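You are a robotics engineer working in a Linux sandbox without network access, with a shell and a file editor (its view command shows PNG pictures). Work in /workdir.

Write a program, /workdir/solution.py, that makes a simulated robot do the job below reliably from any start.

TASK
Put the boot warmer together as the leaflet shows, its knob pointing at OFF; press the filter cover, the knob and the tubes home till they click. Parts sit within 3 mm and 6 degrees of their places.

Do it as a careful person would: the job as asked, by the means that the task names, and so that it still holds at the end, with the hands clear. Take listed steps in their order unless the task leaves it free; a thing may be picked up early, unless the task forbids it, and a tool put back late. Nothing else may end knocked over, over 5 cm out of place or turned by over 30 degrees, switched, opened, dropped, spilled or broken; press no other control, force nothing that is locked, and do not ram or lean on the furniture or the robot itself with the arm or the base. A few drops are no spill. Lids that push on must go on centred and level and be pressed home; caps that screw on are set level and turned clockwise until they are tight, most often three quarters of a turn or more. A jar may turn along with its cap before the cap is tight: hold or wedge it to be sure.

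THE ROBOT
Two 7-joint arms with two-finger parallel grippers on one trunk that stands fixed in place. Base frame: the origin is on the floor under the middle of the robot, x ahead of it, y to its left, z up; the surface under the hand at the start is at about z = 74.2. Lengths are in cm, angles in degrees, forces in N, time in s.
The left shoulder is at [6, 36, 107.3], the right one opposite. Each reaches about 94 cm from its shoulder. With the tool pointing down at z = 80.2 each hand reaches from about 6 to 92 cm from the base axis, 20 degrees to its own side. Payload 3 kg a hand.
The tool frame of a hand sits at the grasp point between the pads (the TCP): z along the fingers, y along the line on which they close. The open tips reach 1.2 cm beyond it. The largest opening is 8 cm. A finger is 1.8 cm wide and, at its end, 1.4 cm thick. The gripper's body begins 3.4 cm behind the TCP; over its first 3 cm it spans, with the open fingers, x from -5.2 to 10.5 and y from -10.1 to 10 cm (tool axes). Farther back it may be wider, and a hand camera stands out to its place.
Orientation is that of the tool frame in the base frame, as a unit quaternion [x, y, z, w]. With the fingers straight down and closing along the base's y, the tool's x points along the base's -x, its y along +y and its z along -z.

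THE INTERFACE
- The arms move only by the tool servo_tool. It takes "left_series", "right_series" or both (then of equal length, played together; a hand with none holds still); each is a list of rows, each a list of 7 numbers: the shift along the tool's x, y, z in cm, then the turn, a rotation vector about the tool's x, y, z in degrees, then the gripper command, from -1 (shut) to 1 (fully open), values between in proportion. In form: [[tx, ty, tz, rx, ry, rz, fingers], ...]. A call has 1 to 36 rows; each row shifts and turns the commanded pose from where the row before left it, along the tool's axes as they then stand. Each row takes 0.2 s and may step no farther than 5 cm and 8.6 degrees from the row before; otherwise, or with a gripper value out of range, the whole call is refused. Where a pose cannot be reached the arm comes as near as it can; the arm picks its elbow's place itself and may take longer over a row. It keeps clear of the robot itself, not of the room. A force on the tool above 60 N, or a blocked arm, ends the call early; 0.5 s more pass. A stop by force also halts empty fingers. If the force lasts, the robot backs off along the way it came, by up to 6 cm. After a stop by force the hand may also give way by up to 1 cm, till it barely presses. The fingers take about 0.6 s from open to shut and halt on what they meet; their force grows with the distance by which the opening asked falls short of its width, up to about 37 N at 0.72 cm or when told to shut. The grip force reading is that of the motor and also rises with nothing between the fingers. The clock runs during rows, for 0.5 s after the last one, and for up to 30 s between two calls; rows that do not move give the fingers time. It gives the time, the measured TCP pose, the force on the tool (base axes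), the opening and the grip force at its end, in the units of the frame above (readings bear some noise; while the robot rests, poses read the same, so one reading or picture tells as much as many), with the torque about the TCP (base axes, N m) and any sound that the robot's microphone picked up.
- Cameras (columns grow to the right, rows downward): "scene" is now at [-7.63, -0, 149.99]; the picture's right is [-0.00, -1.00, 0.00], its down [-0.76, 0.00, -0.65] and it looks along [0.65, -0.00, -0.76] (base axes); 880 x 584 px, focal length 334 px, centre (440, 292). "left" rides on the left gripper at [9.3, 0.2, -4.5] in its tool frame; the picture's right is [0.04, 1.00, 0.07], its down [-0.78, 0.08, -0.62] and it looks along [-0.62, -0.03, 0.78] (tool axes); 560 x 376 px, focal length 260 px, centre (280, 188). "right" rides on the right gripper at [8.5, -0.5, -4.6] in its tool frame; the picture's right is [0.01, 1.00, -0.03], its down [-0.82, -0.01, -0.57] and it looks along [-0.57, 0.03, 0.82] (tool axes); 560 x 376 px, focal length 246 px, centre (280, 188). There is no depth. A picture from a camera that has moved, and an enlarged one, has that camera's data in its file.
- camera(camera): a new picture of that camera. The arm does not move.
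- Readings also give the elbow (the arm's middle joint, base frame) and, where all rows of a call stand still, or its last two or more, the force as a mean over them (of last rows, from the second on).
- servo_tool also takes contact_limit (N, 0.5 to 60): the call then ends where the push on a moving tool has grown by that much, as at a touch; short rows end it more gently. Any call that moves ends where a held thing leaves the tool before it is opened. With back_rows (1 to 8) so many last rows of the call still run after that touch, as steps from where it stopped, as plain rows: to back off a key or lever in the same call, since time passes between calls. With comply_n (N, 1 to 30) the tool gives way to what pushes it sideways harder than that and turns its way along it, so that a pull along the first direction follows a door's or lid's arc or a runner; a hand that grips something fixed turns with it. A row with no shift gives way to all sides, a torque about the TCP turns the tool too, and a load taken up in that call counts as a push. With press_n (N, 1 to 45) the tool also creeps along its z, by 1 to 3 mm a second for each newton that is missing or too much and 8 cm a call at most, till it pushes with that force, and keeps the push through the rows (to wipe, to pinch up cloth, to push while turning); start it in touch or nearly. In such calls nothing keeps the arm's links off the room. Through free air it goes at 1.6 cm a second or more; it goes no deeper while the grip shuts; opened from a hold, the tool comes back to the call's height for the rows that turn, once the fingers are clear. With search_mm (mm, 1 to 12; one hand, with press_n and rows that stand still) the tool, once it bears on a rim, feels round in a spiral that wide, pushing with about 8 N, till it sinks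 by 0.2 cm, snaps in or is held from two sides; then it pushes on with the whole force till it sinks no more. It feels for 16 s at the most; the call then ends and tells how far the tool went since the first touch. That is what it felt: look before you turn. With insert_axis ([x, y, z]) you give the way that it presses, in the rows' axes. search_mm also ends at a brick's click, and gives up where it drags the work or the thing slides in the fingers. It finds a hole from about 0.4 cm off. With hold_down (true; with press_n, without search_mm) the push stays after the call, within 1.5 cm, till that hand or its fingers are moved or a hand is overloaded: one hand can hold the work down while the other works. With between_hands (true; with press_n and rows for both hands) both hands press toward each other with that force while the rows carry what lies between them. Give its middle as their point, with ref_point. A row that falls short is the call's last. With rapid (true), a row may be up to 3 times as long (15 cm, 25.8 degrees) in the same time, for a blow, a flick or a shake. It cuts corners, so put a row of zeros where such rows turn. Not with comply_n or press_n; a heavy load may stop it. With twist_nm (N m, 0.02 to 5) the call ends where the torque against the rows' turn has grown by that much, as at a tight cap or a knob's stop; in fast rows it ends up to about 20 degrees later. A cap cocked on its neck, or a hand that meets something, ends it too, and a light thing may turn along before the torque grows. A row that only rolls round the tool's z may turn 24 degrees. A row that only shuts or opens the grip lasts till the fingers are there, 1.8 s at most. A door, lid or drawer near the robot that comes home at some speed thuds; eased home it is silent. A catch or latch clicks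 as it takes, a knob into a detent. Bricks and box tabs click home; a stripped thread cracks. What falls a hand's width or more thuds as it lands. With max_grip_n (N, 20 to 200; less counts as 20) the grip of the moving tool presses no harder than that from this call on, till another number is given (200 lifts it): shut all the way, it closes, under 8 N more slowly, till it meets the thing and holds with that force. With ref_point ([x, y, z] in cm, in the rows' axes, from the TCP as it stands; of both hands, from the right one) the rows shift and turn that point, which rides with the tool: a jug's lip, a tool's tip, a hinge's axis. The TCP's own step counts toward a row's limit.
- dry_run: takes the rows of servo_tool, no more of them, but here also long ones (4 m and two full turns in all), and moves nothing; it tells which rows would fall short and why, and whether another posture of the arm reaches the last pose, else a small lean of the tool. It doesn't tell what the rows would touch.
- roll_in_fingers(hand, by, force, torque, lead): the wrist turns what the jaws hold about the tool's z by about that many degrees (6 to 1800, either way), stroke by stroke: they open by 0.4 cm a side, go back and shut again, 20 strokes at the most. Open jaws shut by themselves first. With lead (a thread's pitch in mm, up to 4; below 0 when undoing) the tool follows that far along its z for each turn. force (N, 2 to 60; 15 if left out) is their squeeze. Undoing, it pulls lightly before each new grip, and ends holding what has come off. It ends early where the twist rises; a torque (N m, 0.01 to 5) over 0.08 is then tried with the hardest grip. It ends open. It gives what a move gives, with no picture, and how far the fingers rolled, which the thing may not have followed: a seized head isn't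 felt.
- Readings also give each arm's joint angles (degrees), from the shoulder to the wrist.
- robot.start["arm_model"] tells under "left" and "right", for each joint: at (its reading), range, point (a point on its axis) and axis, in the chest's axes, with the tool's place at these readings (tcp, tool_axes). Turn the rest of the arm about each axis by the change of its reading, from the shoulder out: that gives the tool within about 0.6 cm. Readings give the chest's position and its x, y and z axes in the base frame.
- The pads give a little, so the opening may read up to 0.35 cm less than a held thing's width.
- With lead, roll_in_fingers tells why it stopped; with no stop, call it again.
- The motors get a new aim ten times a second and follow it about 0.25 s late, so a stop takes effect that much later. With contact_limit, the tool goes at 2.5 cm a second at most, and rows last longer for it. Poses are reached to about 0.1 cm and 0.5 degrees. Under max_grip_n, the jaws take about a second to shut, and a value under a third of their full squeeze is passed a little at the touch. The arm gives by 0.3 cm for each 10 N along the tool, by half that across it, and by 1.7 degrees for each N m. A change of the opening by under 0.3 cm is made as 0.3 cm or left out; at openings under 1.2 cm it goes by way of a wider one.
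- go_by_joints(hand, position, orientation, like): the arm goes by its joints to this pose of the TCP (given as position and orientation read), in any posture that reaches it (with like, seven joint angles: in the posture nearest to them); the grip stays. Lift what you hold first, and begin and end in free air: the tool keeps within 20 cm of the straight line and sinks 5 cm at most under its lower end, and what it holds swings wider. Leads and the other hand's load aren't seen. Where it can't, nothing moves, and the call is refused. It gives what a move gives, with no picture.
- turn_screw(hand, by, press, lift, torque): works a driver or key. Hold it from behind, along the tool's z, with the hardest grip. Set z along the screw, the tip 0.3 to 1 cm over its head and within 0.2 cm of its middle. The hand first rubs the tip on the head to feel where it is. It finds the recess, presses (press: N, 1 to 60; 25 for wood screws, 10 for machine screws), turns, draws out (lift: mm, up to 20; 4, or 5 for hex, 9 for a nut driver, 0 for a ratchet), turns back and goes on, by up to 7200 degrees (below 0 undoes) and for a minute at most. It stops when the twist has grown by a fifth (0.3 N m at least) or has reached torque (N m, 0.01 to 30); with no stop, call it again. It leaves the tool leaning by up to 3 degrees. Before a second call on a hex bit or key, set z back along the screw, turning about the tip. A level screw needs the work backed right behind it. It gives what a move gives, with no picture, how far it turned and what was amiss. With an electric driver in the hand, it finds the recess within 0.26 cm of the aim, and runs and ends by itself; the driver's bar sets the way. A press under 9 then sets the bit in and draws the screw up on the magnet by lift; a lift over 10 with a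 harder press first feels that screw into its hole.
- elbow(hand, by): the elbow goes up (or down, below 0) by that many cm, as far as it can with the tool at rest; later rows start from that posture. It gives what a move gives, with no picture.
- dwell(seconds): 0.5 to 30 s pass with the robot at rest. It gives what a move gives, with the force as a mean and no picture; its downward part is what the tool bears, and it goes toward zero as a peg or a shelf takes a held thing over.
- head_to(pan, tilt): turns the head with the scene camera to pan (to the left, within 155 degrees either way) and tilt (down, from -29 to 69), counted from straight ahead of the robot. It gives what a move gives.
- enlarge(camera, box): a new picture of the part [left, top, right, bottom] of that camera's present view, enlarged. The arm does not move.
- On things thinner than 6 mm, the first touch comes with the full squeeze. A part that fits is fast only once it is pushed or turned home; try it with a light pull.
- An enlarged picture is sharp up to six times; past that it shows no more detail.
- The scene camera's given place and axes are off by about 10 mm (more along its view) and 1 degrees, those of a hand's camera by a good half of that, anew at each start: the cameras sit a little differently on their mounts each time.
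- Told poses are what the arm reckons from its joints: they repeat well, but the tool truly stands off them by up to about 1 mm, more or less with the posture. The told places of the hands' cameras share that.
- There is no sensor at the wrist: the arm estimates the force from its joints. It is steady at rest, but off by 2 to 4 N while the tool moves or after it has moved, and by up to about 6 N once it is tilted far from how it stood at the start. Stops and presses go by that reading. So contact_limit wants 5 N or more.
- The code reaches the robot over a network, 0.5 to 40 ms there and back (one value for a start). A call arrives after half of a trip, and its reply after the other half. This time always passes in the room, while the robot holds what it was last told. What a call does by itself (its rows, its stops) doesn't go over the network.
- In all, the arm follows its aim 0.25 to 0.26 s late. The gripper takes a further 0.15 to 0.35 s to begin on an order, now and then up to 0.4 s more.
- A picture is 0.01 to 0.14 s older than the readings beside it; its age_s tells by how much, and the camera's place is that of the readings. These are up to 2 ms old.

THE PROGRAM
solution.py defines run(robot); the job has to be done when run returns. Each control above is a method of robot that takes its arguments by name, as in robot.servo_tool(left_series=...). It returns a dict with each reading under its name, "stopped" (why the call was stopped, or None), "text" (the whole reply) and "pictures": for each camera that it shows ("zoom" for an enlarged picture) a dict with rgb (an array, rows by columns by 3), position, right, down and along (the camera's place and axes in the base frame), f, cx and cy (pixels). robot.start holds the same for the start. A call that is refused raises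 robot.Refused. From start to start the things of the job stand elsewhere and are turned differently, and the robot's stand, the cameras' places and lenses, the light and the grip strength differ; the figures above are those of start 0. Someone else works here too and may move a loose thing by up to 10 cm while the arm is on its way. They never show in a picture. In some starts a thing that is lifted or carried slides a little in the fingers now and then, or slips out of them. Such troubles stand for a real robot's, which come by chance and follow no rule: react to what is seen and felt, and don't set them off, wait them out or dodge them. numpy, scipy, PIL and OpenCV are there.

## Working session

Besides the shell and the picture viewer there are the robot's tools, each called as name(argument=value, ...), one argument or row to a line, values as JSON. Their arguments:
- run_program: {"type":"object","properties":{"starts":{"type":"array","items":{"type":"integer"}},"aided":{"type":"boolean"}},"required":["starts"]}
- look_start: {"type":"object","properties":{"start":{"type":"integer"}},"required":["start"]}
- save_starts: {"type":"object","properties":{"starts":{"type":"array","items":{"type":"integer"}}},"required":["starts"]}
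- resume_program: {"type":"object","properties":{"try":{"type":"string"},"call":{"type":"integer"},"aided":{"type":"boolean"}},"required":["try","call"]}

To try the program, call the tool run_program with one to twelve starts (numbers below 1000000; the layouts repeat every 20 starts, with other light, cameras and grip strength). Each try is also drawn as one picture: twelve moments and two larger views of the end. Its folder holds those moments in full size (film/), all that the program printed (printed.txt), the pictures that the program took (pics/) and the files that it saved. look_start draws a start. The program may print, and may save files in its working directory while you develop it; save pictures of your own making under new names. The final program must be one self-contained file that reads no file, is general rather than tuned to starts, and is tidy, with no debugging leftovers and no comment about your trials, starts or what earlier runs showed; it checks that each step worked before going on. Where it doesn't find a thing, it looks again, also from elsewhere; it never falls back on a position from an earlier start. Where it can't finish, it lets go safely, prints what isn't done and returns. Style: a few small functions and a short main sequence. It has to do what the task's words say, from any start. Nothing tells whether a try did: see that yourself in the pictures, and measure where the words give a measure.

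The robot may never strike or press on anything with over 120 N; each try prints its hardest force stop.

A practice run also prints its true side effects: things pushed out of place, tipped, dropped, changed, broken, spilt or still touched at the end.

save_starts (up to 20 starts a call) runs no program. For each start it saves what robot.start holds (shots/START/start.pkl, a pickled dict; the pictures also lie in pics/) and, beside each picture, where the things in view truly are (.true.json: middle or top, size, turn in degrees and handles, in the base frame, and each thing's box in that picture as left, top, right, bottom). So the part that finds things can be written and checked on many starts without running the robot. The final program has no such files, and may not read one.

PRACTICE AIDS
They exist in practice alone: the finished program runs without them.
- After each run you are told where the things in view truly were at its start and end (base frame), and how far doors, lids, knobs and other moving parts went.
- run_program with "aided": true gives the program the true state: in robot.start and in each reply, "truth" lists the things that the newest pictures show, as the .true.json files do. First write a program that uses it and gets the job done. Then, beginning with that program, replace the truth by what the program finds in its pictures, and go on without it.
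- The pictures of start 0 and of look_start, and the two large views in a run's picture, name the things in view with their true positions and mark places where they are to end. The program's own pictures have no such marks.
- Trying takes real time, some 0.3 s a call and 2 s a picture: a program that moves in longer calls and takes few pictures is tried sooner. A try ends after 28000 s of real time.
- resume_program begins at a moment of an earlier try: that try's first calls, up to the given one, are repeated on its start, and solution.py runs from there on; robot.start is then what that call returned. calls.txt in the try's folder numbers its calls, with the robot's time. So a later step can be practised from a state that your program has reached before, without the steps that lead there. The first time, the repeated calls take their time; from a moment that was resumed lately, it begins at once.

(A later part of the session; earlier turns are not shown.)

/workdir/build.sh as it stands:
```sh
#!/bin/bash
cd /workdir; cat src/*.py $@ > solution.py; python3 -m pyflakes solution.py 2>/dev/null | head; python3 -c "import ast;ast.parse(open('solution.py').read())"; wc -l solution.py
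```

```bash
cd /workdir && cat src/g_robot.py && cat src/k_act.py
```

```text
# ---------------------------------------------------------------- the robot

class Trouble(Exception):
    """A step did not work; looking again and trying anew may help."""


def attempt(step, *arguments, **options):
    """Do a step; tell whether it went through, and print why if it did not."""
    try:
        step(*arguments, **options)
    except Trouble as trouble:
        print(f"Setback: {trouble}.")
        return False
    return True


class Link:
    """The connection to the robot, with its latest readings and a count of the clicks heard."""

    def __init__(self, robot):
        self.robot, self.readings, self.clicks = robot, dict(robot.start), 0

    def call(self, control, **arguments):
        try:
            reply = getattr(self.robot, control)(**arguments)
        except self.robot.Refused as why:
            raise Trouble(f"{control} was refused: {why}") from why
        self.readings.update(reply)
        self.clicks += bool(re.search("heard:.*(snap|click)", reply["text"]))
        return reply


class Camera:
    """The scene camera, or the one that rides on an arm."""

    def __init__(self, link, name, arm=None):
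        self.link, self.name, self.arm = link, name, arm
        self.whole = View(link.call("camera", camera=name)["pictures"][name])
        self.mount = inverse(self.carrier()) @ self.whole.pose
        self.correction, self.table_tone = np.eye(4), 0

    def carrier(self):
        return self.arm.pose if self.arm else np.eye(4)

    def picture(self, points):
        """A picture, enlarged as far as these points stay in it."""
        size = self.whole.size
        pixels = np.clip(self.whole.at(self.carrier() @ self.mount @ self.correction).project(points), 0, size)
        half = size * max(np.max(np.ptp(pixels, axis=0) / size), 1 / 6) / 2
        middle = np.clip((pixels.min(axis=0) + pixels.max(axis=0)) / 2, half, size - half)
        box = [int(round(value)) for value in np.r_[middle - half, middle + half]]
        return self.link.call("enlarge", camera=self.name, box=box)["pictures"]["zoom"]

    def look(self, points):
        view = View(self.picture(points), self.correction, self.table_tone)
        return view.past(apply(self.arm.pose, hand_bodies(self.arm.width))) if self.arm else view


class Arm:
    """One arm with its gripper and camera. `load` is the part that it holds, `hold` its pose in the tool's frame."""

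    def __init__(self, link, hand):
        self.link, self.hand = link, hand
        chest = shift(*link.readings["chest position"])
        chest[:3, :3] = np.transpose(link.readings["chest axes"])
        self.kinematics = Kinematics(link.readings["arm_model"][hand], chest)
        side = np.sign(self.kinematics.shoulder[1])
        self.parking = shift(*self.kinematics.shoulder + [30, 16 * side, 7]) @ pointing_down(20 * side)
        self.opening, self.load, self.hold = OPEN, None, None
        self.camera = Camera(link, hand, self)

    @property
    def pose(self):
        pose = shift(*self.link.readings[f"{self.hand}_position"])
        pose[:3, :3] = Rotation.from_quat(self.link.readings[f"{self.hand}_orientation"]).as_matrix()
        return pose

    @property
    def joints(self):
        return np.array(self.link.readings[f"{self.hand}_joint angles"])

    @property
    def width(self):
        return self.link.readings[f"{self.hand}_grip_width"]

    @property
    def force(self):
        return norm(self.link.readings[f"{self.hand}_ft_force"])

    def servo(self, steps, **options):
        """Play these rows with the present opening; tell why they were stopped, if they were."""
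        rows = [[*map(float, step), 2 * float(self.opening) / OPEN - 1] for step in steps]
        for first in range(0, len(rows), 36):
            series = {f"{self.hand}_series": rows[first:first + 36]}
            stopped = self.link.call("servo_tool", **series, **options)["stopped"]
            if self.load and ("left the tool" in (stopped or "") or self.width < 1):
                part, self.load = self.load, None
                self.grip(self.opening, rows=8)
                self.load = part if self.width > self.opening + 1 else None
                raise Trouble(f"the {part.kind.name} slipped")
            if stopped:
                return stopped
        return None

    def follow(self, poses, step=3.5, **options):
        steps = []
        for start, end in zip([self.pose, *poses], poses):
            twist = turn_between(start, end)
            count = int(max(distance(start, end) / step, norm(twist) / 8)) + 1
            way = (place_of(end) - place_of(start)) / count
            steps += [np.r_[way @ (start @ turn(*twist * k / count))[:3, :3], twist / count] for k in range(count)]
        return self.servo(steps, **options)

    def is_at(self, goal, within):
        return distance(self.pose, goal) < within and norm(turn_between(self.pose, goal)) < 6 * within

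    def move(self, goal):
        """Go straight to the goal, and put right what is left of the way unless something holds the hand back."""
        for _ in range(3):
            if self.is_at(goal, 0.25) or self.follow([goal], step=1.5) or self.force > 12:
                break
        if not self.is_at(goal, 0.4):
            raise Trouble(f"the {self.hand} arm did not get to its goal")

    def feel(self, goal, step=0.3, force=6):
        """Go slowly toward the goal; tell whether a touch ended the move."""
        return bool(self.follow([goal], step, contact_limit=force))

    def press(self, force, **options):
        """Push straight down."""
        self.servo(np.zeros((12, 6)), press_n=force, insert_axis=(-self.pose[2, :3]).tolist(), **options)

    def grip(self, opening, rows=2, **options):
        self.opening = min(opening, OPEN)
        self.servo(np.zeros((rows, 6)), **options)

    def let_go(self):
        self.load = None
        self.grip(self.width + RELEASE)

    def go_by_joints(self, joints):
        goal = self.kinematics.forward(joints)[0]
        self.link.call("go_by_joints", hand=self.hand, position=place_of(goal).tolist(), like=joints.tolist(),
                       orientation=Rotation.from_matrix(goal[:3, :3]).as_quat().tolist())


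# ---------------------------------------------------------------- handling parts

SLID, SWUNG, ARCHED = (0.2, 0.2, 0.1, 0.1, 0.2, 0.2), (0.5, 0.2, 0.5, 0.5, 3, 0.5), (0.03, 0.15, 0.5, 5, 0.5, 2)
IN_PLACE = (0.5, 0.5, 0.03, 0.1, 0.1, 2)


def seen_closely(bench, part, view):
    """The support for the part at or near its place in a close view, and its pose."""
    kind, before = part.kind, part.pose
    spread = ON_TABLE if bench.is_on_table(part) else ADRIFT
    others = likeliest(kind, guesses(kind, RESTS[kind.name] + ODD_RESTS[kind.name], view, part.foot, 4), 4)
    found = [settled(kind, pose, view, spread) for pose in [before] + others]
    score, pose = best_of((score - 0.1 * (abs(tilt_of(pose) - tilt_of(before)) > 45), pose) for score, pose in found)
    if (leaning := askew(kind, pose, view))[0] > max(score + 0.12, ENOUGH[kind.name]):
        score, pose = leaning
    return found[0] if found[0][0] > score - 0.03 else (score, nearest_alike(kind, pose, before))


def look_closely(bench, arm, part):
    """Measure the part from right above it, and tell the shift from where it was thought to be.
    A view that leaves out one of its ends does not tell how far along its axis it lies."""
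    kind, before = part.kind, part.pose
    view = bench.unhidden(kind.clearest(arm.camera.look(part.body.grown(2.5).corners)), before, part)
    score, pose = seen_closely(bench, part, view)
    cut_off, abreast = share_shown(kind, pose, view) < 0.9, pose @ shift(z=(inverse(pose) @ before)[2, 3])
    if cut_off and support(kind, abreast, view) > score - 0.25:
        pose = abreast
    if score > LIKELY and distance(before, pose) < 2 and norm(turn_between(before, pose)) < 10:
        part.pose = pose
        return pose @ inverse(before)
    bench.refuted.append(copy.copy(part))
    if score <= LIKELY:
        part.stale = True
    elif cut_off:
        park(arm, bench.obstacles())
        bench.parts.remove(part)
        look_down(bench, Thing(kind, pose).foot)
    else:
        part.pose = pose
    raise Trouble(f"the {kind.name} does not lie as it was seen")


def squared(kind, hold):
    """The hold once the shutting fingers have centred the part and squared it to their pads."""
    across = hold[1, :3]
    face = unit(across * [1, 1, 0]) if kind.round and abs(across[2]) < 0.7 else across.round()
    return shift(y=-hold[1, 3]) @ hold @ turn(*np.degrees(np.cross(face, across)))


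def clasp(arm, part, width):
    arm.grip(0, max_grip_n=200 if part.kind.name in CLICKING else 20)
    if abs(arm.width - width) > 0.8:
        raise Trouble(f"the fingers missed the {part.kind.name}")
    arm.load, arm.hold = part, squared(part.kind, inverse(arm.pose) @ part.pose)


def squeeze_lightly(arm, width):
    """Shut the fingers to just under this width; tell whether what is between them gave."""
    squeeze = 0.16
    for _ in range(4):
        arm.grip(width + 0.25, max_grip_n=200)
        arm.grip(width - squeeze, rows=6)
        give = width - arm.width
        if 0.11 < give < 0.27 or give < squeeze - 0.14:
            break
        squeeze += 0.04 * (give < squeeze)
    return give > 0.06


def pinch(arm, felt, width):
    """Lift the felt a little in a pinch so light that it only arches, and see that it hangs level.
    On its back it does not give until it is lifted, and then it sags, so it is taken lower down."""
    arches = squeeze_lightly(arm, width)
    if not arches:
        arm.grip(width + 0.5)
        arm.feel(shift(*(1 - felt.kind.size[2]) * felt.face_up[:3, 2]) @ arm.pose, step=0.15)
        squeeze_lightly(arm, width)
    start = arm.pose
    hold = inverse(start) @ felt.face_up @ shift(z=0.4 if arches else -0.55)
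    arm.load, arm.hold = felt, squared(felt.kind, hold)
    arm.follow([raised(start, 1.3)], step=0.4)
    try:
        measure_hold(arm, arm.camera.look(felt.body.grown(2).corners))
    except Trouble:
        arm.follow([start], step=0.4)
        raise


def pick(bench, plan):
    arm, part = plan.pick.arm, plan.part
    go_to(bench, plan.pick, HOVER, opening=plan.width + SLACK)
    tool = look_closely(bench, arm, part) @ plan.pick.tool
    try:
        arm.move(raised(tool, HOVER - 1))
        if arm.feel(tool, step=0.5, force=8) and not arm.is_at(tool, 0.3):
            raise Trouble(f"the hand met something over the {part.kind.name}")
        (pinch if part.buckles else clasp)(arm, part, plan.width)
        bench.parts.remove(part)
    except Trouble:
        arm.load, part.stale = None, True
        bench.refuted += [part] * (arm.width < 1)
        arm.grip(max(plan.width + SLACK, arm.width + RELEASE))
        raise
    finally:
        arm.move(raised(tool, HOVER))


def firm_hold(kind, hold, view):
    """How a part sits in the shut fingers, in which it may have slid, swung or rolled: the support and the hold."""
    slips = [shift(x, 0, z) for x in (-0.8, 0, 0.8) for z in (-0.6, 0, 0.8)]
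    slips += [turn(y=angle) for angle in (-20, -10, 10, 20)]
    kept = refined(kind, hold, view, SLID)
    others = [refined(kind, slip @ hold, view, SWUNG) for slip in slips]
    found = [(edge_support(kind, other, view) - 0.1 - 0.05 * distance(other, hold), other) for other in others]
    score, hold = best_of([(edge_support(kind, kept, view), kept)] + found)
    rolled, marked = aimed(kind, hold, view) if kind.name == "knob" else (hold, False)
    return score, rolled if marked and norm(turn_between(hold, rolled)) > 3.5 else hold


def light_hold(felt, hold, view):
    """The same for the pinched felt, by its flat end. How far it has ridden up is left out, unless that is too far."""
    end, up = felt.end(hold[0, 0]), hold[:3, 2] * -np.sign(hold[2, 2])
    others = [refined(end, shift(*rise * up) @ hold, view, ARCHED, (0.4, 0.3, 0.2, 0.1))
              for rise in np.arange(-1.6, 1.7, 0.4)]
    score, seen = best_of((edge_support(end, other, view) - 0.05 * distance(other, shift(*up / 2) @ hold), other)
                          for other in others)
    rise = (place_of(seen) - place_of(hold)) @ up
    level = -0.6 < rise < 1.2 and norm(turn_between(hold, seen)) < 8
    pale = view.sample(view.project(apply(seen, felt.inner_points)), view.coloured((-2, 2), COLOURS["felt"][1])).mean()
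    return score * level * (pale > 0.75), shift(*-rise * up) @ seen


def measure_hold(arm, view):
    measure = light_hold if arm.load.buckles else firm_hold
    score, hold = measure(arm.load.kind, arm.hold, view.at(inverse(arm.pose) @ view.pose))
    if score < LIKELY:
        raise Trouble(f"the {arm.load.kind.name} does not sit well in the fingers")
    arm.hold = hold


def seat_in_view(bench, seat, view):
    """The seat's pose as a hand's view shows it, or None."""
    carrier, found = bench.carrier(seat), []
    if share_shown(carrier.kind, carrier.pose, view) < 0.2:
        return None
    for rough in (np.eye(4), followed([carrier], view, 1.5)):
        if carrier is bench.base:
            found.append(bench.base_motion(view, rough, IN_PLACE))
        else:
            pose = refined(carrier.kind, rough @ carrier.pose, view, IN_PLACE)
            found.append((edge_support(carrier.kind, pose, view), pose @ inverse(carrier.pose)))
    score, motion = best_of(found)
    return motion @ bench.seat_pose(seat) if score > SURE else None


def nearest_alike(kind, goal, pose):
    """Of the poses in which the part sits as in the goal, the one that is turned least from this pose."""
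    return min(goal @ kind.symmetries(), key=lambda alike: norm(turn_between(pose, alike)))


def base_in_place(bench, arm, held):
    """Whether the scene camera, looking past the arm, sees the base where it was. If the arm hides it, it counts
    as in place only under a tube, over which the hand's camera cannot be expected to see it."""
    (middles,), radii = arm_spheres(arm.kinematics, arm.joints[None], hand_spheres(arm.width))
    joints = arm.kinematics.forward(arm.joints)[1]
    links = [np.vstack([ball(joints[k], 11), ball(joints[k + 2], 9)]) for k in (1, 3)]
    view = bench.scene.look(bench.base.corners).past([held.corners, *links, *map(ball, middles, radii + 0.7)])
    if share_shown(bench.base.kind, bench.base.pose, view) < 0.35:
        return held.kind.name == "tube"
    score, motion = bench.base_motion(view)
    return score > SURE and bench.base.displacement(motion) < 0.3


def aim(bench, arm, seat, trusting):
    """Bring the held part over the seat and measure both in one picture. The tool's pose for letting go,
    or None if the seat does not show and its known place is not to be trusted."""
    kind, target = arm.load.kind, seat_target(bench, seat)
    rim = ball(place_of(bench.on_base(seat.spot, seat.rim)), 4)
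    carry(bench, arm, target)
    for _ in range(3):
        held = Thing(kind, arm.pose @ arm.hold)
        view = arm.camera.look(np.vstack([held.body.grown(1).corners, rim]))
        measure_hold(arm, view)
        held.pose = arm.pose @ arm.hold
        goal = seat_in_view(bench, seat, view.past([held.corners]))
        if goal is None:
            goal = seat_in_view(bench, seat, arm.camera.look(bench.carrier(seat).corners).past([held.corners]))
        if goal is None and not (trusting := trusting or base_in_place(bench, arm, held)):
            return None
        goal = raised(bench.seat_pose(seat) if goal is None else goal, bench.slide(seat))
        tool = nearest_alike(kind, goal, held.pose) @ inverse(arm.hold)
        if arm.is_at(raised(tool, target.hover), 0.7):
            break
        arm.move(raised(tool, target.hover))
    return tool


def lower_into(bench, arm, seat, tool):
    """Feel the part down into its seat, searching round if it comes to stand on the rim.
    The knob cannot be turned once it has clicked, so it is not pressed before its pointer is checked."""
    def way_left():
        return arm.pose[2, 3] - tool[2, 3]

    depth = bench.depth(seat)
    arm.move(raised(tool, depth + 1.3))
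    touched = arm.feel(raised(tool, -0.1), step=0.25)
    on_rim = touched and way_left() > 0.58 * depth and seat.name != "felt"
    if on_rim:
        arm.press(10, search_mm=4)
        on_rim = way_left() > depth - 0.2
    if not on_rim and seat.name in ("cover", "tube"):
        arm.press(20, comply_n=7)
    if on_rim or way_left() > max(0.58 * depth, 1.1):
        raise Trouble(f"the {seat.name} does not go in")


def press_home(bench, part):
    """Press on the part's top with the fingertips, harder and harder, till it clicks."""
    clicks, opening, obstacles = bench.link.clicks, CLICKING[part.kind.name], bench.obstacles(part)
    top = raised(part.pose, part.kind.middle[2] + FINGERTIPS)
    tools = [top @ pointing_down(yaw, pitch) for yaw in range(0, 360, 15) for pitch in (-20, 0, 20)]
    station = cheapest(either_arm(bench, obstacles, tools, opening))
    part.presses += 1
    if not station:
        raise Trouble(f"no hand gets onto the {part.kind.name} to press it")
    arm = station.arm
    go_to(bench, station, 3.5, opening)
    if arm.feel(raised(station.tool, -0.5)):
        for force in (30, 45):
            if bench.link.clicks == clicks:
                arm.press(force, comply_n=7)
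        if bench.link.clicks == clicks:
            arm.move(raised(station.tool, 1.5))
            arm.feel(raised(station.tool, -2.5), step=0.12, force=50)
    part.clicked = bench.link.clicks > clicks
    arm.move(raised(station.tool, HOVER))


def check(bench, part, strict):
    """Look whether a part that was let go sits in its seat, and press it home if it has yet to click.
    Unless strict, one that looks only a little off is left so and reported, so that the rest can be fitted."""
    name, (score, pose) = part.kind.name, sighted(bench, part.seat)
    skew = norm(turn_between(part.pose, pose)[:3 if len(part.kind.symmetries()) < 5 else 2])
    misfit = max(distance(pose, part.pose) / (0.6 if name in ("felt", "cover") else 0.95),
                 skew / (8 if name == "nozzle" else 5))
    sits = score > LIKELY and misfit < 1
    if not (sits or part.clicked or (not strict and score > SURE and misfit < 2)):
        part.seat, part.pose, part.stale = None, pose, score < LIKELY
        raise Trouble(f"the {name} does not sit right")
    if name in CLICKING and not part.clicked and part.presses < 3:
        press_home(bench, part)
        return
    part.checked = True
    if not sits:
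        bench.doubts.append(f"the {name} does not look as if it sat right")
    elif name in CLICKING and not part.clicked:
        bench.doubts.append(f"the {name} sits in its place, but was not heard to click")


def carry(bench, arm, target):
    """Bring the held part over the target."""
    station = placings(arm, [arm.hold], arm.width, target)[0]
    if not station:
        raise Trouble(f"the {arm.load.kind.name} cannot be brought to its place as it is held")
    go_to(bench, station, target.hover)
    return station


def fit(bench, arm, seat):
    """Put the held part into this seat. If the base is not seen where it was, look round for it first."""
    kind, clicks = arm.load.kind, bench.link.clicks
    tool = aim(bench, arm, seat, trusting=False)
    if tool is None:
        look_round(bench)
        tool = aim(bench, arm, seat, trusting=True)
    hover = seat_target(bench, seat).hover
    if not attempt(lower_into, bench, arm, seat, tool) and arm.load:
        arm.move(raised(tool, hover))
        raise Trouble(f"the {seat.name} has to be taken anew")
    part = Thing(kind, bench.seat_pose(seat), seat)
    part.clicked = bench.link.clicks > clicks
    bench.parts.append(part)
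    if arm.load:
        arm.let_go()
    arm.move(raised(arm.pose, hover))


def set_down(bench, arm, target):
    part, tool = arm.load, carry(bench, arm, target).tool
    underside = apply(tool @ arm.hold, part.kind.corners)[:, 2].min()
    arm.feel(raised(tool, bench.centre[2] - underside - 0.3), step=0.4)
    part.pose = arm.pose @ arm.hold
    part.pose = part.kind.resting(part.pose, np.r_[place_of(part.pose)[:2], bench.centre[2]])
    arm.let_go()
    bench.parts.append(part)
    arm.move(raised(tool, target.hover))


def pushed_by(plan):
    """The motion that a push gives its thing."""
    return shift(*plan.way - 0.6 * unit(plan.way))


def push(bench, plan):
    """Push the thing from its side, or bear lightly on it and roll it if the fingertips come down on its top."""
    arm, start, force = plan.start.arm, plan.start.tool, 45
    go_to(bench, plan.start, HOVER, plan.opening)
    if plan.part is not bench.base:
        start, force = look_closely(bench, arm, plan.part) @ start, 20
    first = raised(arm.pose, -0.3) if arm.feel(start) else start
    blocked = not arm.is_at(start, 1.1) or arm.follow([first, shift(*plan.way) @ first], step=0.3, contact_limit=force)
    if plan.part is bench.base and not blocked:
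        bench.move_base(pushed_by(plan))
        arm.move(pushed_by(plan) @ first)
    arm.move(raised(arm.pose, HOVER))
    plan.part.stale = True
    if blocked:
        raise Trouble(f"the hand met something as it pushed the {plan.part.kind.name}")
```

```bash
cd /workdir && cat src/l_way.py src/m_main.py src/h_bench.py
```

```text
# ---------------------------------------------------------------- making way

NEAR, PATIENCE = 25, 4
Push = namedtuple("Push", "cost part opening start way")


def fitting(bench, parts, seats):
    """The best transfer of one of these parts to one of these seats, or None."""
    targets = [seat_target(bench, seat) for seat in seats]
    return cheapest(plan for part in parts if (plan := transfer(bench, part, targets)))


def fits_in_its_turn(bench, part):
    """Whether the part can be brought to its seat with room to spare, once the parts before it are fitted."""
    seats = [seat for seat in bench.open_seats() if seat.name == part.kind.name]
    for seat in seats:
        later = bench.supposing(filled=set(SEATS[:SEATS.index(seats[-1]) + 1]) - {seat})
        wary = later.supposing()
        wary.clutter = bench.clutter + [body.grown(1.2) for body in bench.leaflets + [t.body for t in later.fitted]]
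        on_top = part.kind.name == "nozzle" and part.upright
        if not any(picks(wary, part)) or not (on_top or fitting(later, [part], [seat])):
            return False
    return True


def free_spots(bench, part, count=8):
    """The most open places of the table."""
    spots = np.array([spot for spot in square(bench.centre, WORK_RADIUS, 2) if bench.has_footing(spot, 2.5)])
    room = least_gaps(bench.clutter + bench.bodies(part), spots + UP) - 0.05 * norm(spots - bench.centre)
    for _ in range(count):
        if room.max() > 2:
            yield spots[room.argmax()]
            room[norm(spots - spots[room.argmax()]) < 8] = 0


def resting_places(bench, part):
    """The part as it could be set down elsewhere. An overturned one is leant so that it tips onto its next face."""
    kind = part.kind
    tipping = [(turn(*axis * (100 if part.upright else 38)), 360) for axis in np.eye(3)[:2 - kind.round]]
    lying = [] if kind.flat or part.upright else ODD_RESTS[kind.name]
    rests = tipping if part.overturned else RESTS[kind.name] + lying
    for spot, (rest, period) in itertools.product(free_spots(bench, part), rests):
        for yaw in range(0, 360 if kind.name == "knob" else max(period, 1), 45):
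            moved = Thing(kind, kind.resting(turn(z=yaw) @ rest, spot))
            if least_gaps(bench.clutter + bench.bodies(part), moved.corners).min() > 1.5:
                yield moved


def removal(bench, part, wanted):
    """A transfer of the part to a spot from which it can be fitted, out of the wanted part's way, or None."""
    for moved in resting_places(bench, part) if any(picks(bench, part)) else []:
        out_of_the_way = part is wanted or distance(moved.pose, wanted.pose) > NEAR
        plan = out_of_the_way and transfer(bench, part, [table_target(bench.supposing(part), moved)])
        if plan and (part.overturned or fits_in_its_turn(bench.supposing(part, moved), moved)):
            return plan
    return None


def pushes_from(bench, part, starts, opening, direction):
    """The pushes in this direction, ever longer, that can begin at one of these stations."""
    others, corners = bench.clutter + bench.bodies(part), part.corners[::5]
    room, margin = min(0.3, least_gaps(others, corners).min() - 0.1), 8 if part is bench.base else 0.3
    for way in np.outer([3, 4.5, 7, 11, 16, 21], direction):
        swept = corners + subdivided([0 * way, way], step=2)[1:, None]
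        if least_gaps(others, swept).min() < room or not bench.has_footing(place_of(part.pose) + way, margin):
            break
        starts, ways = workable(starts), (way, way + HOVER * UP)
        starts = [option for arm in bench.arms if (tools := [start.tool for start in starts if start.arm is arm])
                  for option in stations(arm, bench.obstacles(part), tools, opening, ways)]
        if start := cheapest(starts):
            yield Push(start.cost + norm(way) / 3, part, opening, start, way)


def pushes(bench, part, slant=0):
    """The ways to push a part along or across its length, or at this slant to that, with the fingertips."""
    heading = heading_of(part) + slant
    along, across, _ = axes = turn(z=heading)[:3, :3].T
    half_length, half_width, half_height = (part.kind.half_extent(axis @ part.pose[:3, :3]) for axis in axes)
    opening = float(np.clip(half_length - 1.5, NARROW, OPEN))
    sides = (along, half_length + opening / 2 + 2.8, [0]), (across, half_width + 1.4, [-opening / 2, 0, opening / 2])
    for sign, (axis, reach, offsets) in itertools.product((1, -1), sides):
        behind = place_of(part.pose) - sign * axis * reach
        tools = [shift(*behind + offset * along + level * UP) @ pointing_down(heading + yaw, pitch)
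                 for offset, level, yaw, pitch
                 in itertools.product(offsets, (0.8, half_height + 0.2), (90, 270), range(-24, 25, 6))]
        yield from pushes_from(bench, part, either_arm(bench, bench.obstacles(), tools, opening), opening, sign * axis)


def strokes(bench, part):
    """The ways to roll a lying round part, by a short stroke of a fingertip over its top."""
    axis, (radius, _, half_length) = part.pose[:3, 2], part.kind.size / 2
    leans = [pointing_down(yaw, pitch) @ turn(x=roll)
             for yaw, pitch, roll in itertools.product(range(0, 360, 15), range(-45, 61, 15), (-20, 0, 20))]
    on_tip = [lean @ shift(*np.sign(lean[2, :3].round(2)) * [0.8, NARROW / 2 + 1.2, FINGERTIPS]) for lean in leans]
    for across in np.outer([1, -1], unit(np.cross(axis, UP))):
        top = place_of(part.pose) + (radius - 0.8) * UP - 0.5 * across
        tools = [shift(*top + share * half_length * axis) @ lean for share in (-0.75, 0, 0.75) for lean in on_tip]
        starts = either_arm(bench, bench.obstacles(part), tools, NARROW)
        yield from itertools.islice(pushes_from(bench, part, starts, NARROW, across), 2)


def after_push(bench, plan):
    """The bench and the part as they would be after this push."""
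    moved = Thing(plan.part.kind, pushed_by(plan) @ plan.part.pose)
    return bench.supposing(plan.part, moved), moved


def freeing_push(bench, part):
    """The first of one or two pushes after which the part can be taken, or None."""
    firsts = workable(pushes(bench, part)) if np.ptp(part.corners[:, 2]) < 5 else []
    singles = ((plan, after_push(bench, plan)) for plan in firsts)
    pairs = ((plan, after_push(state[0], then)) for plan in firsts for state in [after_push(bench, plan)]
             for then in pushes(*state) if abs(unit(then.way) @ unit(plan.way)) < 0.5)
    if any(picks(bench, part)):
        return next((plan for plan, state in singles if fits_in_its_turn(*state)), None)
    return next((plan for plan, state in itertools.chain(singles, pairs) if any(picks(*state))), None)


def jostle(bench, part):
    """A push into the open, so that the part comes to lie otherwise: flat, if it stands on edge. Or None."""
    def merit(plan):
        room = least_gaps(bench.clutter + bench.bodies(part), part.corners[::5] + plan.way).min()
        return min(room, 5 if part.kind.flat else 10) + 20 * abs(unit(plan.way) @ part.pose[:3, 2])

    if part.kind.flat:
        plans = [plan for slant in (0, 30, 60) for plan in pushes(bench, part, slant)]
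    else:
        plans = [] if part.upright else strokes(bench, part)
    return cheapest(plan._replace(cost=plan.cost - merit(plan)) for plan in plans)


def base_pushes(bench, opening=6):
    """The ways to push the base a short way, with both fingertips against one of its sides."""
    for yaw, half in zip(range(0, 360, 90), np.tile(bench.base.kind.size[:2] / 2, 2)):
        side = bench.on_base((0, 0), DECK - 1) @ turn(z=yaw) @ shift(-half - 1.7)
        tools = [side @ pointing_down(about, pitch) for about in (0, 180) for pitch in range(-45, 46, 15)]
        starts = either_arm(bench, bench.obstacles(), tools, opening)
        yield from itertools.islice(pushes_from(bench, bench.base, starts, opening, side[:3, 0]), 4)


def base_asides(bench, part):
    """The pushes of the base, each with the bench as it would be then: first those that leave the part most room."""
    found = []
    for plan in base_pushes(bench) if bench.is_on_table(part) else []:
        later = copy.copy(bench)
        later.base, later.parts = copy.copy(bench.base), bench.loose() + list(map(copy.copy, bench.fitted))
        later.move_base(pushed_by(plan))
        found.append((plan, later))
    return sorted(found, key=lambda pair: pair[0].cost - distance(pair[1].base.pose, part.pose))


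def remedies(bench, wanted):
    """Plans, or None for each that cannot be made, that bring this part nearer to being taken: the best first."""
    near = sorted((part for part in bench.loose() if 0 < distance(part.pose, wanted.pose) < NEAR),
                  key=lambda part: distance(part.pose, wanted.pose))
    if bench.setbacks >= PATIENCE or (wanted.kind.name == "felt" and not wanted.upright):
        yield jostle(bench, wanted)
    yield removal(bench, wanted, wanted)
    yield from (removal(bench, part, wanted) for part in near if any(picks(bench.supposing(part), wanted)))
    yield freeing_push(bench, wanted)
    yield from (removal(bench, part, wanted) for part in near)
    if bench.setbacks and not any(picks(bench, wanted)):
        asides = base_asides(bench, wanted)
        yield from (plan for plan, later in asides if any(picks(later, wanted)))
        yield jostle(bench, wanted)
        yield from (plan for plan, later in asides if freeing_push(later, wanted) or jostle(later, wanted))


def make_way(bench, parts):
    """Move one thing so that one of these parts can be brought to its seat, or else have another look at them."""
    plan = next((plan for part in parts for plan in remedies(bench, part) if plan), None)
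    if isinstance(plan, Push):
        push(bench, plan)
    elif plan:
        pick(bench, plan)
        set_down(bench, plan.pick.arm, plan.target)
    else:
        bench.parts = [part for part in bench.parts if part not in parts]
        look_from_above(bench, *{part.kind.name for part in parts})
        raise Trouble(f"no way was found to take the {parts[0].kind.name}")


# ---------------------------------------------------------------- the job

ROUNDS = 20


def next_move(bench, strict):
    """Check the part that was fitted last, or fit the leaflet's next one, or do one thing that this needs first."""
    if unchecked := [part for part in bench.fitted if not part.checked]:
        return check(bench, unchecked[0], strict)
    seats = bench.next_seats()
    name = seats[0].name
    look_from_above(bench, *bench.kinds)
    if not bench.loose(name):
        bench.refuted.clear()
        raise Trouble(f"no {name} is to be seen")
    if strict and name == "tube" and len(seats) == 2:
        if shut_in := [part for part in bench.loose() if not fits_in_its_turn(bench, part)]:
            return make_way(bench, shut_in)
    plan = fitting(bench, bench.loose(name), seats)
    if not plan or bench.setbacks == PATIENCE + 1:
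        return make_way(bench, bench.loose(name))
    pick(bench, plan)
    return fit(bench, plan.pick.arm, plan.target.seat)


def empty_hands(bench):
    """Set down whatever a hand still holds: where it lay, if it lay squarely, or else on a free spot."""
    for arm in bench.arms:
        if part := arm.load:
            lay_squarely = bench.is_on_table(part) and abs(wrap(tilt_of(part.pose), 90)) < 12
            places = [part] * bool(lay_squarely) + list(resting_places(bench, part))
            targets = (table_target(bench, place, height) for height in (0, 1, 3) for place in places)
            if target := next((target for target in targets if placings(arm, [arm.hold], arm.width, target)[0]), None):
                set_down(bench, arm, target)


def fit_next(bench):
    """Tell whether one more part could be fitted."""
    before = bench.progress()
    for round_ in range(ROUNDS):
        went_well = attempt(next_move, bench, round_ < ROUNDS // 2)
        bench.setbacks = 0 if went_well else bench.setbacks + 1
        if bench.progress() > before:
            return True
        attempt(empty_hands, bench)
        attempt(look_round, bench)
    return False


def run(robot):
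    bench = Bench(robot)
    if not any(attempt(get_bearings, bench) for _ in range(3)):
        print("Not done: the base could not be located, so nothing was fitted.")
        return
    while bench.progress() < len(SEATS) and fit_next(bench):
        pass
    done = [part.seat for part in bench.fitted if part.checked]
    faults = bench.doubts + [f"a {seat.name} is not fitted" for seat in SEATS if seat not in done]
    print(f"Not done: {'; '.join(faults)}." if faults else "The boot warmer is put together.")
# ---------------------------------------------------------------- what stands on the table

class Body(namedtuple("Body", "pose half round")):
    """A box or an upright cylinder to keep clear of."""

    def gaps(self, points):
        local = np.abs((points - place_of(self.pose)) @ self.pose[:3, :3])
        if self.round:
            local[..., 0], local[..., 1] = np.hypot(local[..., 0], local[..., 1]), -np.inf
        return norm(np.maximum(local - self.half, 0)) + np.minimum((local - self.half).max(axis=-1), 0)

    def grown(self, margin):
        return self._replace(half=self.half + margin)

    @property
    def corners(self):
        return apply(self.pose, list(itertools.product(*[(-half, half) for half in self.half])))


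class Thing:
    """The base or a part. A fitted part has a seat; a loose one is stale if it has to be looked for anew."""

    def __init__(self, kind, pose, seat=None):
        self.kind, self.pose, self.seat = kind, pose, seat
        self.stale, self.clicked, self.presses, self.checked = False, False, 0, False

    @property
    def upright(self):
        return abs(self.pose[2, 2]) > (0.7 if self.kind.flat else 0.96)

    @property
    def overturned(self):
        """Whether it is a flat part with a top, and lies on its side or its head."""
        return self.kind.flat and self.kind.name != "felt" and tilt_of(self.pose) > 45

    @property
    def buckles(self):
        """Whether it would buckle in a firm grip from above."""
        return self.kind.name == "felt" and self.upright

    @property
    def face_up(self):
        return self.pose @ turn(x=180 * (self.pose[2, 2] < 0))

    @property
    def body(self):
        return Body(self.pose, self.kind.size / 2, self.kind.round)

    @property
    def corners(self):
        return apply(self.pose, self.kind.corners)

    @property
    def foot(self):
        return np.r_[place_of(self.pose)[:2], self.corners[:, 2].min()]

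    def displacement(self, motion):
        """How far this motion takes the point of the thing that it takes farthest."""
        return norm(apply(motion, self.corners) - self.corners).max()


class Bench:
    """The robot's arms and cameras, and all that is known of the table."""

    def __init__(self, robot):
        self.link = Link(robot)
        self.arms = [Arm(self.link, hand) for hand in HANDS]
        self.scene = Camera(self.link, "scene")
        self.kinds, self.base, self.parts = {}, None, []
        self.leaflets, self.clutter, self.layout, self.footing = [], [], None, None
        self.refuted, self.doubts, self.setbacks = [], [], 0

    def set_base(self, pose, scale):
        self.kinds = {name: Kind(name, scale) for name in SOLIDS}
        self.base, self.parts = Thing(self.kinds["base"], pose), []

    def base_motion(self, view, rough=np.eye(4), spread=ON_TABLE):
        """The support for the base in this view, and the motion that it has made, which is about the rough one."""
        view = view.past(apply(rough, part.corners) for part in self.fitted)
        score, pose = settled(self.base.kind, rough @ self.base.pose, view, spread)
        return score, pose @ inverse(self.base.pose)

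    def move_base(self, motion):
        for thing in [self.base] + self.fitted:
            thing.pose = motion @ thing.pose

    def on_base(self, spot, height):
        return self.base.pose @ shift(*np.r_[spot, height] * self.base.kind.scale - self.base.kind.middle)

    def seat_pose(self, seat):
        return self.on_base(seat.spot, seat.floor) @ shift(*self.kinds[seat.name].middle)

    def slide(self, seat):
        """How far above its seat a part is let go: pinched felt would buckle on the frame; a tube stops the palm."""
        depth = (seat.rim - seat.floor) * self.base.kind.scale
        return depth - {"felt": -0.5, "cup": 4.4}.get(seat.name, depth)

    def depth(self, seat):
        """How far below the seat's rim the hand takes the part."""
        return (seat.rim - seat.floor) * self.base.kind.scale - self.slide(seat)

    def carrier(self, seat):
        """The fitted tube or the base on which the seat is."""
        tubes = (part for part in self.fitted if part.seat[:2] == ("tube", seat.spot) and part.seat != seat)
        return next(tubes, self.base)

    def supposing(self, gone=None, *added, filled=()):
        """The bench as it would be without one part, with these others, and with these seats filled."""
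        bench = copy.copy(self)
        bench.parts = [part for part in self.parts if part is not gone]
        bench.parts += [Thing(self.kinds[seat.name], self.seat_pose(seat), seat)
                        for seat in self.open_seats() if seat in filled] + list(added)
        return bench

    @property
    def centre(self):
        """The point of the table under the base."""
        return place_of(self.on_base((0, 0), 0))

    @property
    def middle(self):
        """The point of the table in the middle of where the kit was laid out."""
        return np.r_[(self.layout.min(axis=0) + self.layout.max(axis=0))[:2] / 2, self.centre[2]]

    @property
    def fitted(self):
        return [part for part in self.parts if part.seat]

    def loose(self, *names):
        return [part for part in self.parts if not part.seat and (part.kind.name in names or not names)]

    def is_on_table(self, part):
        return bool(part.foot[2] < self.centre[2] + 0.5)

    def open_seats(self):
        return [seat for seat in SEATS if all(part.seat != seat for part in self.parts)]

    def next_seats(self):
        """The open seats of the leaflet's next step."""
        return [seat for seat in self.open_seats() if seat.name == self.open_seats()[0].name]

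    def progress(self):
        return sum(part.checked for part in self.fitted)

    def missing(self, name):
        held = [arm.load for arm in self.arms if arm.load]
        return sum(seat.name == name for seat in SEATS) - sum(part.kind.name == name for part in self.parts + held)

    def base_bodies(self):
        scale = self.base.kind.scale
        return [Body(self.on_base((0, 0), DECK / 2), np.r_[self.base.kind.size[:2], DECK * scale] / 2, False),
                *[Body(self.on_base(socket, DECK), np.array([2.08, 2.08, SOCKET_TOP - DECK]) * scale, True)
                  for socket in SOCKETS]]

    def bodies(self, *left_out):
        """The things on the table whose shape is known. With the base, all that is fitted on it is left out."""
        if self.base in left_out:
            return self.leaflets + [part.body for part in self.loose()]
        return self.base_bodies() + self.leaflets + [part.body for part in self.parts if part not in left_out]

    def obstacles(self, *left_out):
        table = Body(shift(*self.centre - 5 * UP), np.array([200, 200, 5]), False)
        return [table, *self.clutter, *self.bodies(*left_out)]

    def note_layout(self):
        """Note where the kit stands. That, and the room in front of the leaflets, is known to be table."""
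        self.layout = np.vstack([thing.corners for thing in [self.base] + self.parts])
        points = [self.layout]
        for leaflet in self.leaflets:
            foot = leaflet.corners[[0, 2]]
            points += [foot, foot.mean(axis=0) - 25 * leaflet.pose[:3, 0]]
        self.footing = cv2.convexHull(np.float32(np.vstack(points)[:, :2]))

    def has_footing(self, point, margin):
        return cv2.pointPolygonTest(self.footing, tuple(map(float, point[:2])), True) > margin

    def unhidden(self, view, pose, *left_out):
        """The view without the things that stand in front of this pose."""
        eye, height = place_of(view.pose), pose[2, 3] - self.centre[2]
        things = [part for part in self.parts if part not in left_out] + self.base_bodies() * bool(height < DECK)
        nearer = [thing for thing in things
                  if norm((place_of(thing.pose) - eye)[:2]) < norm((place_of(pose) - eye)[:2]) - 0.5]
        return view.past(thing.corners for thing in nearer + self.leaflets * bool(height < 2.5))


def least_gaps(bodies, points):
    """For each point, how far it is from the nearest of these bodies."""
    middle = points.reshape(-1, 3).mean(axis=0)
    reach = norm(points - middle).max() + 12
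    gaps = [body.gaps(points) for body in bodies if body.gaps(middle) < reach]
    return np.min([np.full(points.shape[:-1], 12.0)] + gaps, axis=0)


def sight_gap(bodies, camera_pose, point):
    """How closely the camera's line of sight to the point passes these bodies."""
    return least_gaps(bodies, np.linspace(point, place_of(camera_pose), 20)[2:]).min()
```

```bash
cd /workdir && ./build.sh && python3 dev/tidy.py && python3 -c "import ast;ast.parse(open('solution.py').read())" && md5sum solution.py && wc solution.py
```

```text
2122 solution.py
unused ['run']
undefined []
long []
prints ['print(f"Setback: {trouble}.")', 'print("Not done: the base could not be located, so nothing was fitted.")', 'print(f"Not done: {\'; \'.join(faults)}." if faults else "The boot warmer is put together.")']
files []
longest [(25, 'get_bearings'), (24, 'solve'), (24, 'grasps'), (22, 'match_edges'), (22, 'look_closely'), (22, 'aim')]
4735237c7ee5b1b681823e704eefea6e  solution.py
  2122  12548 104011 solution.py
```

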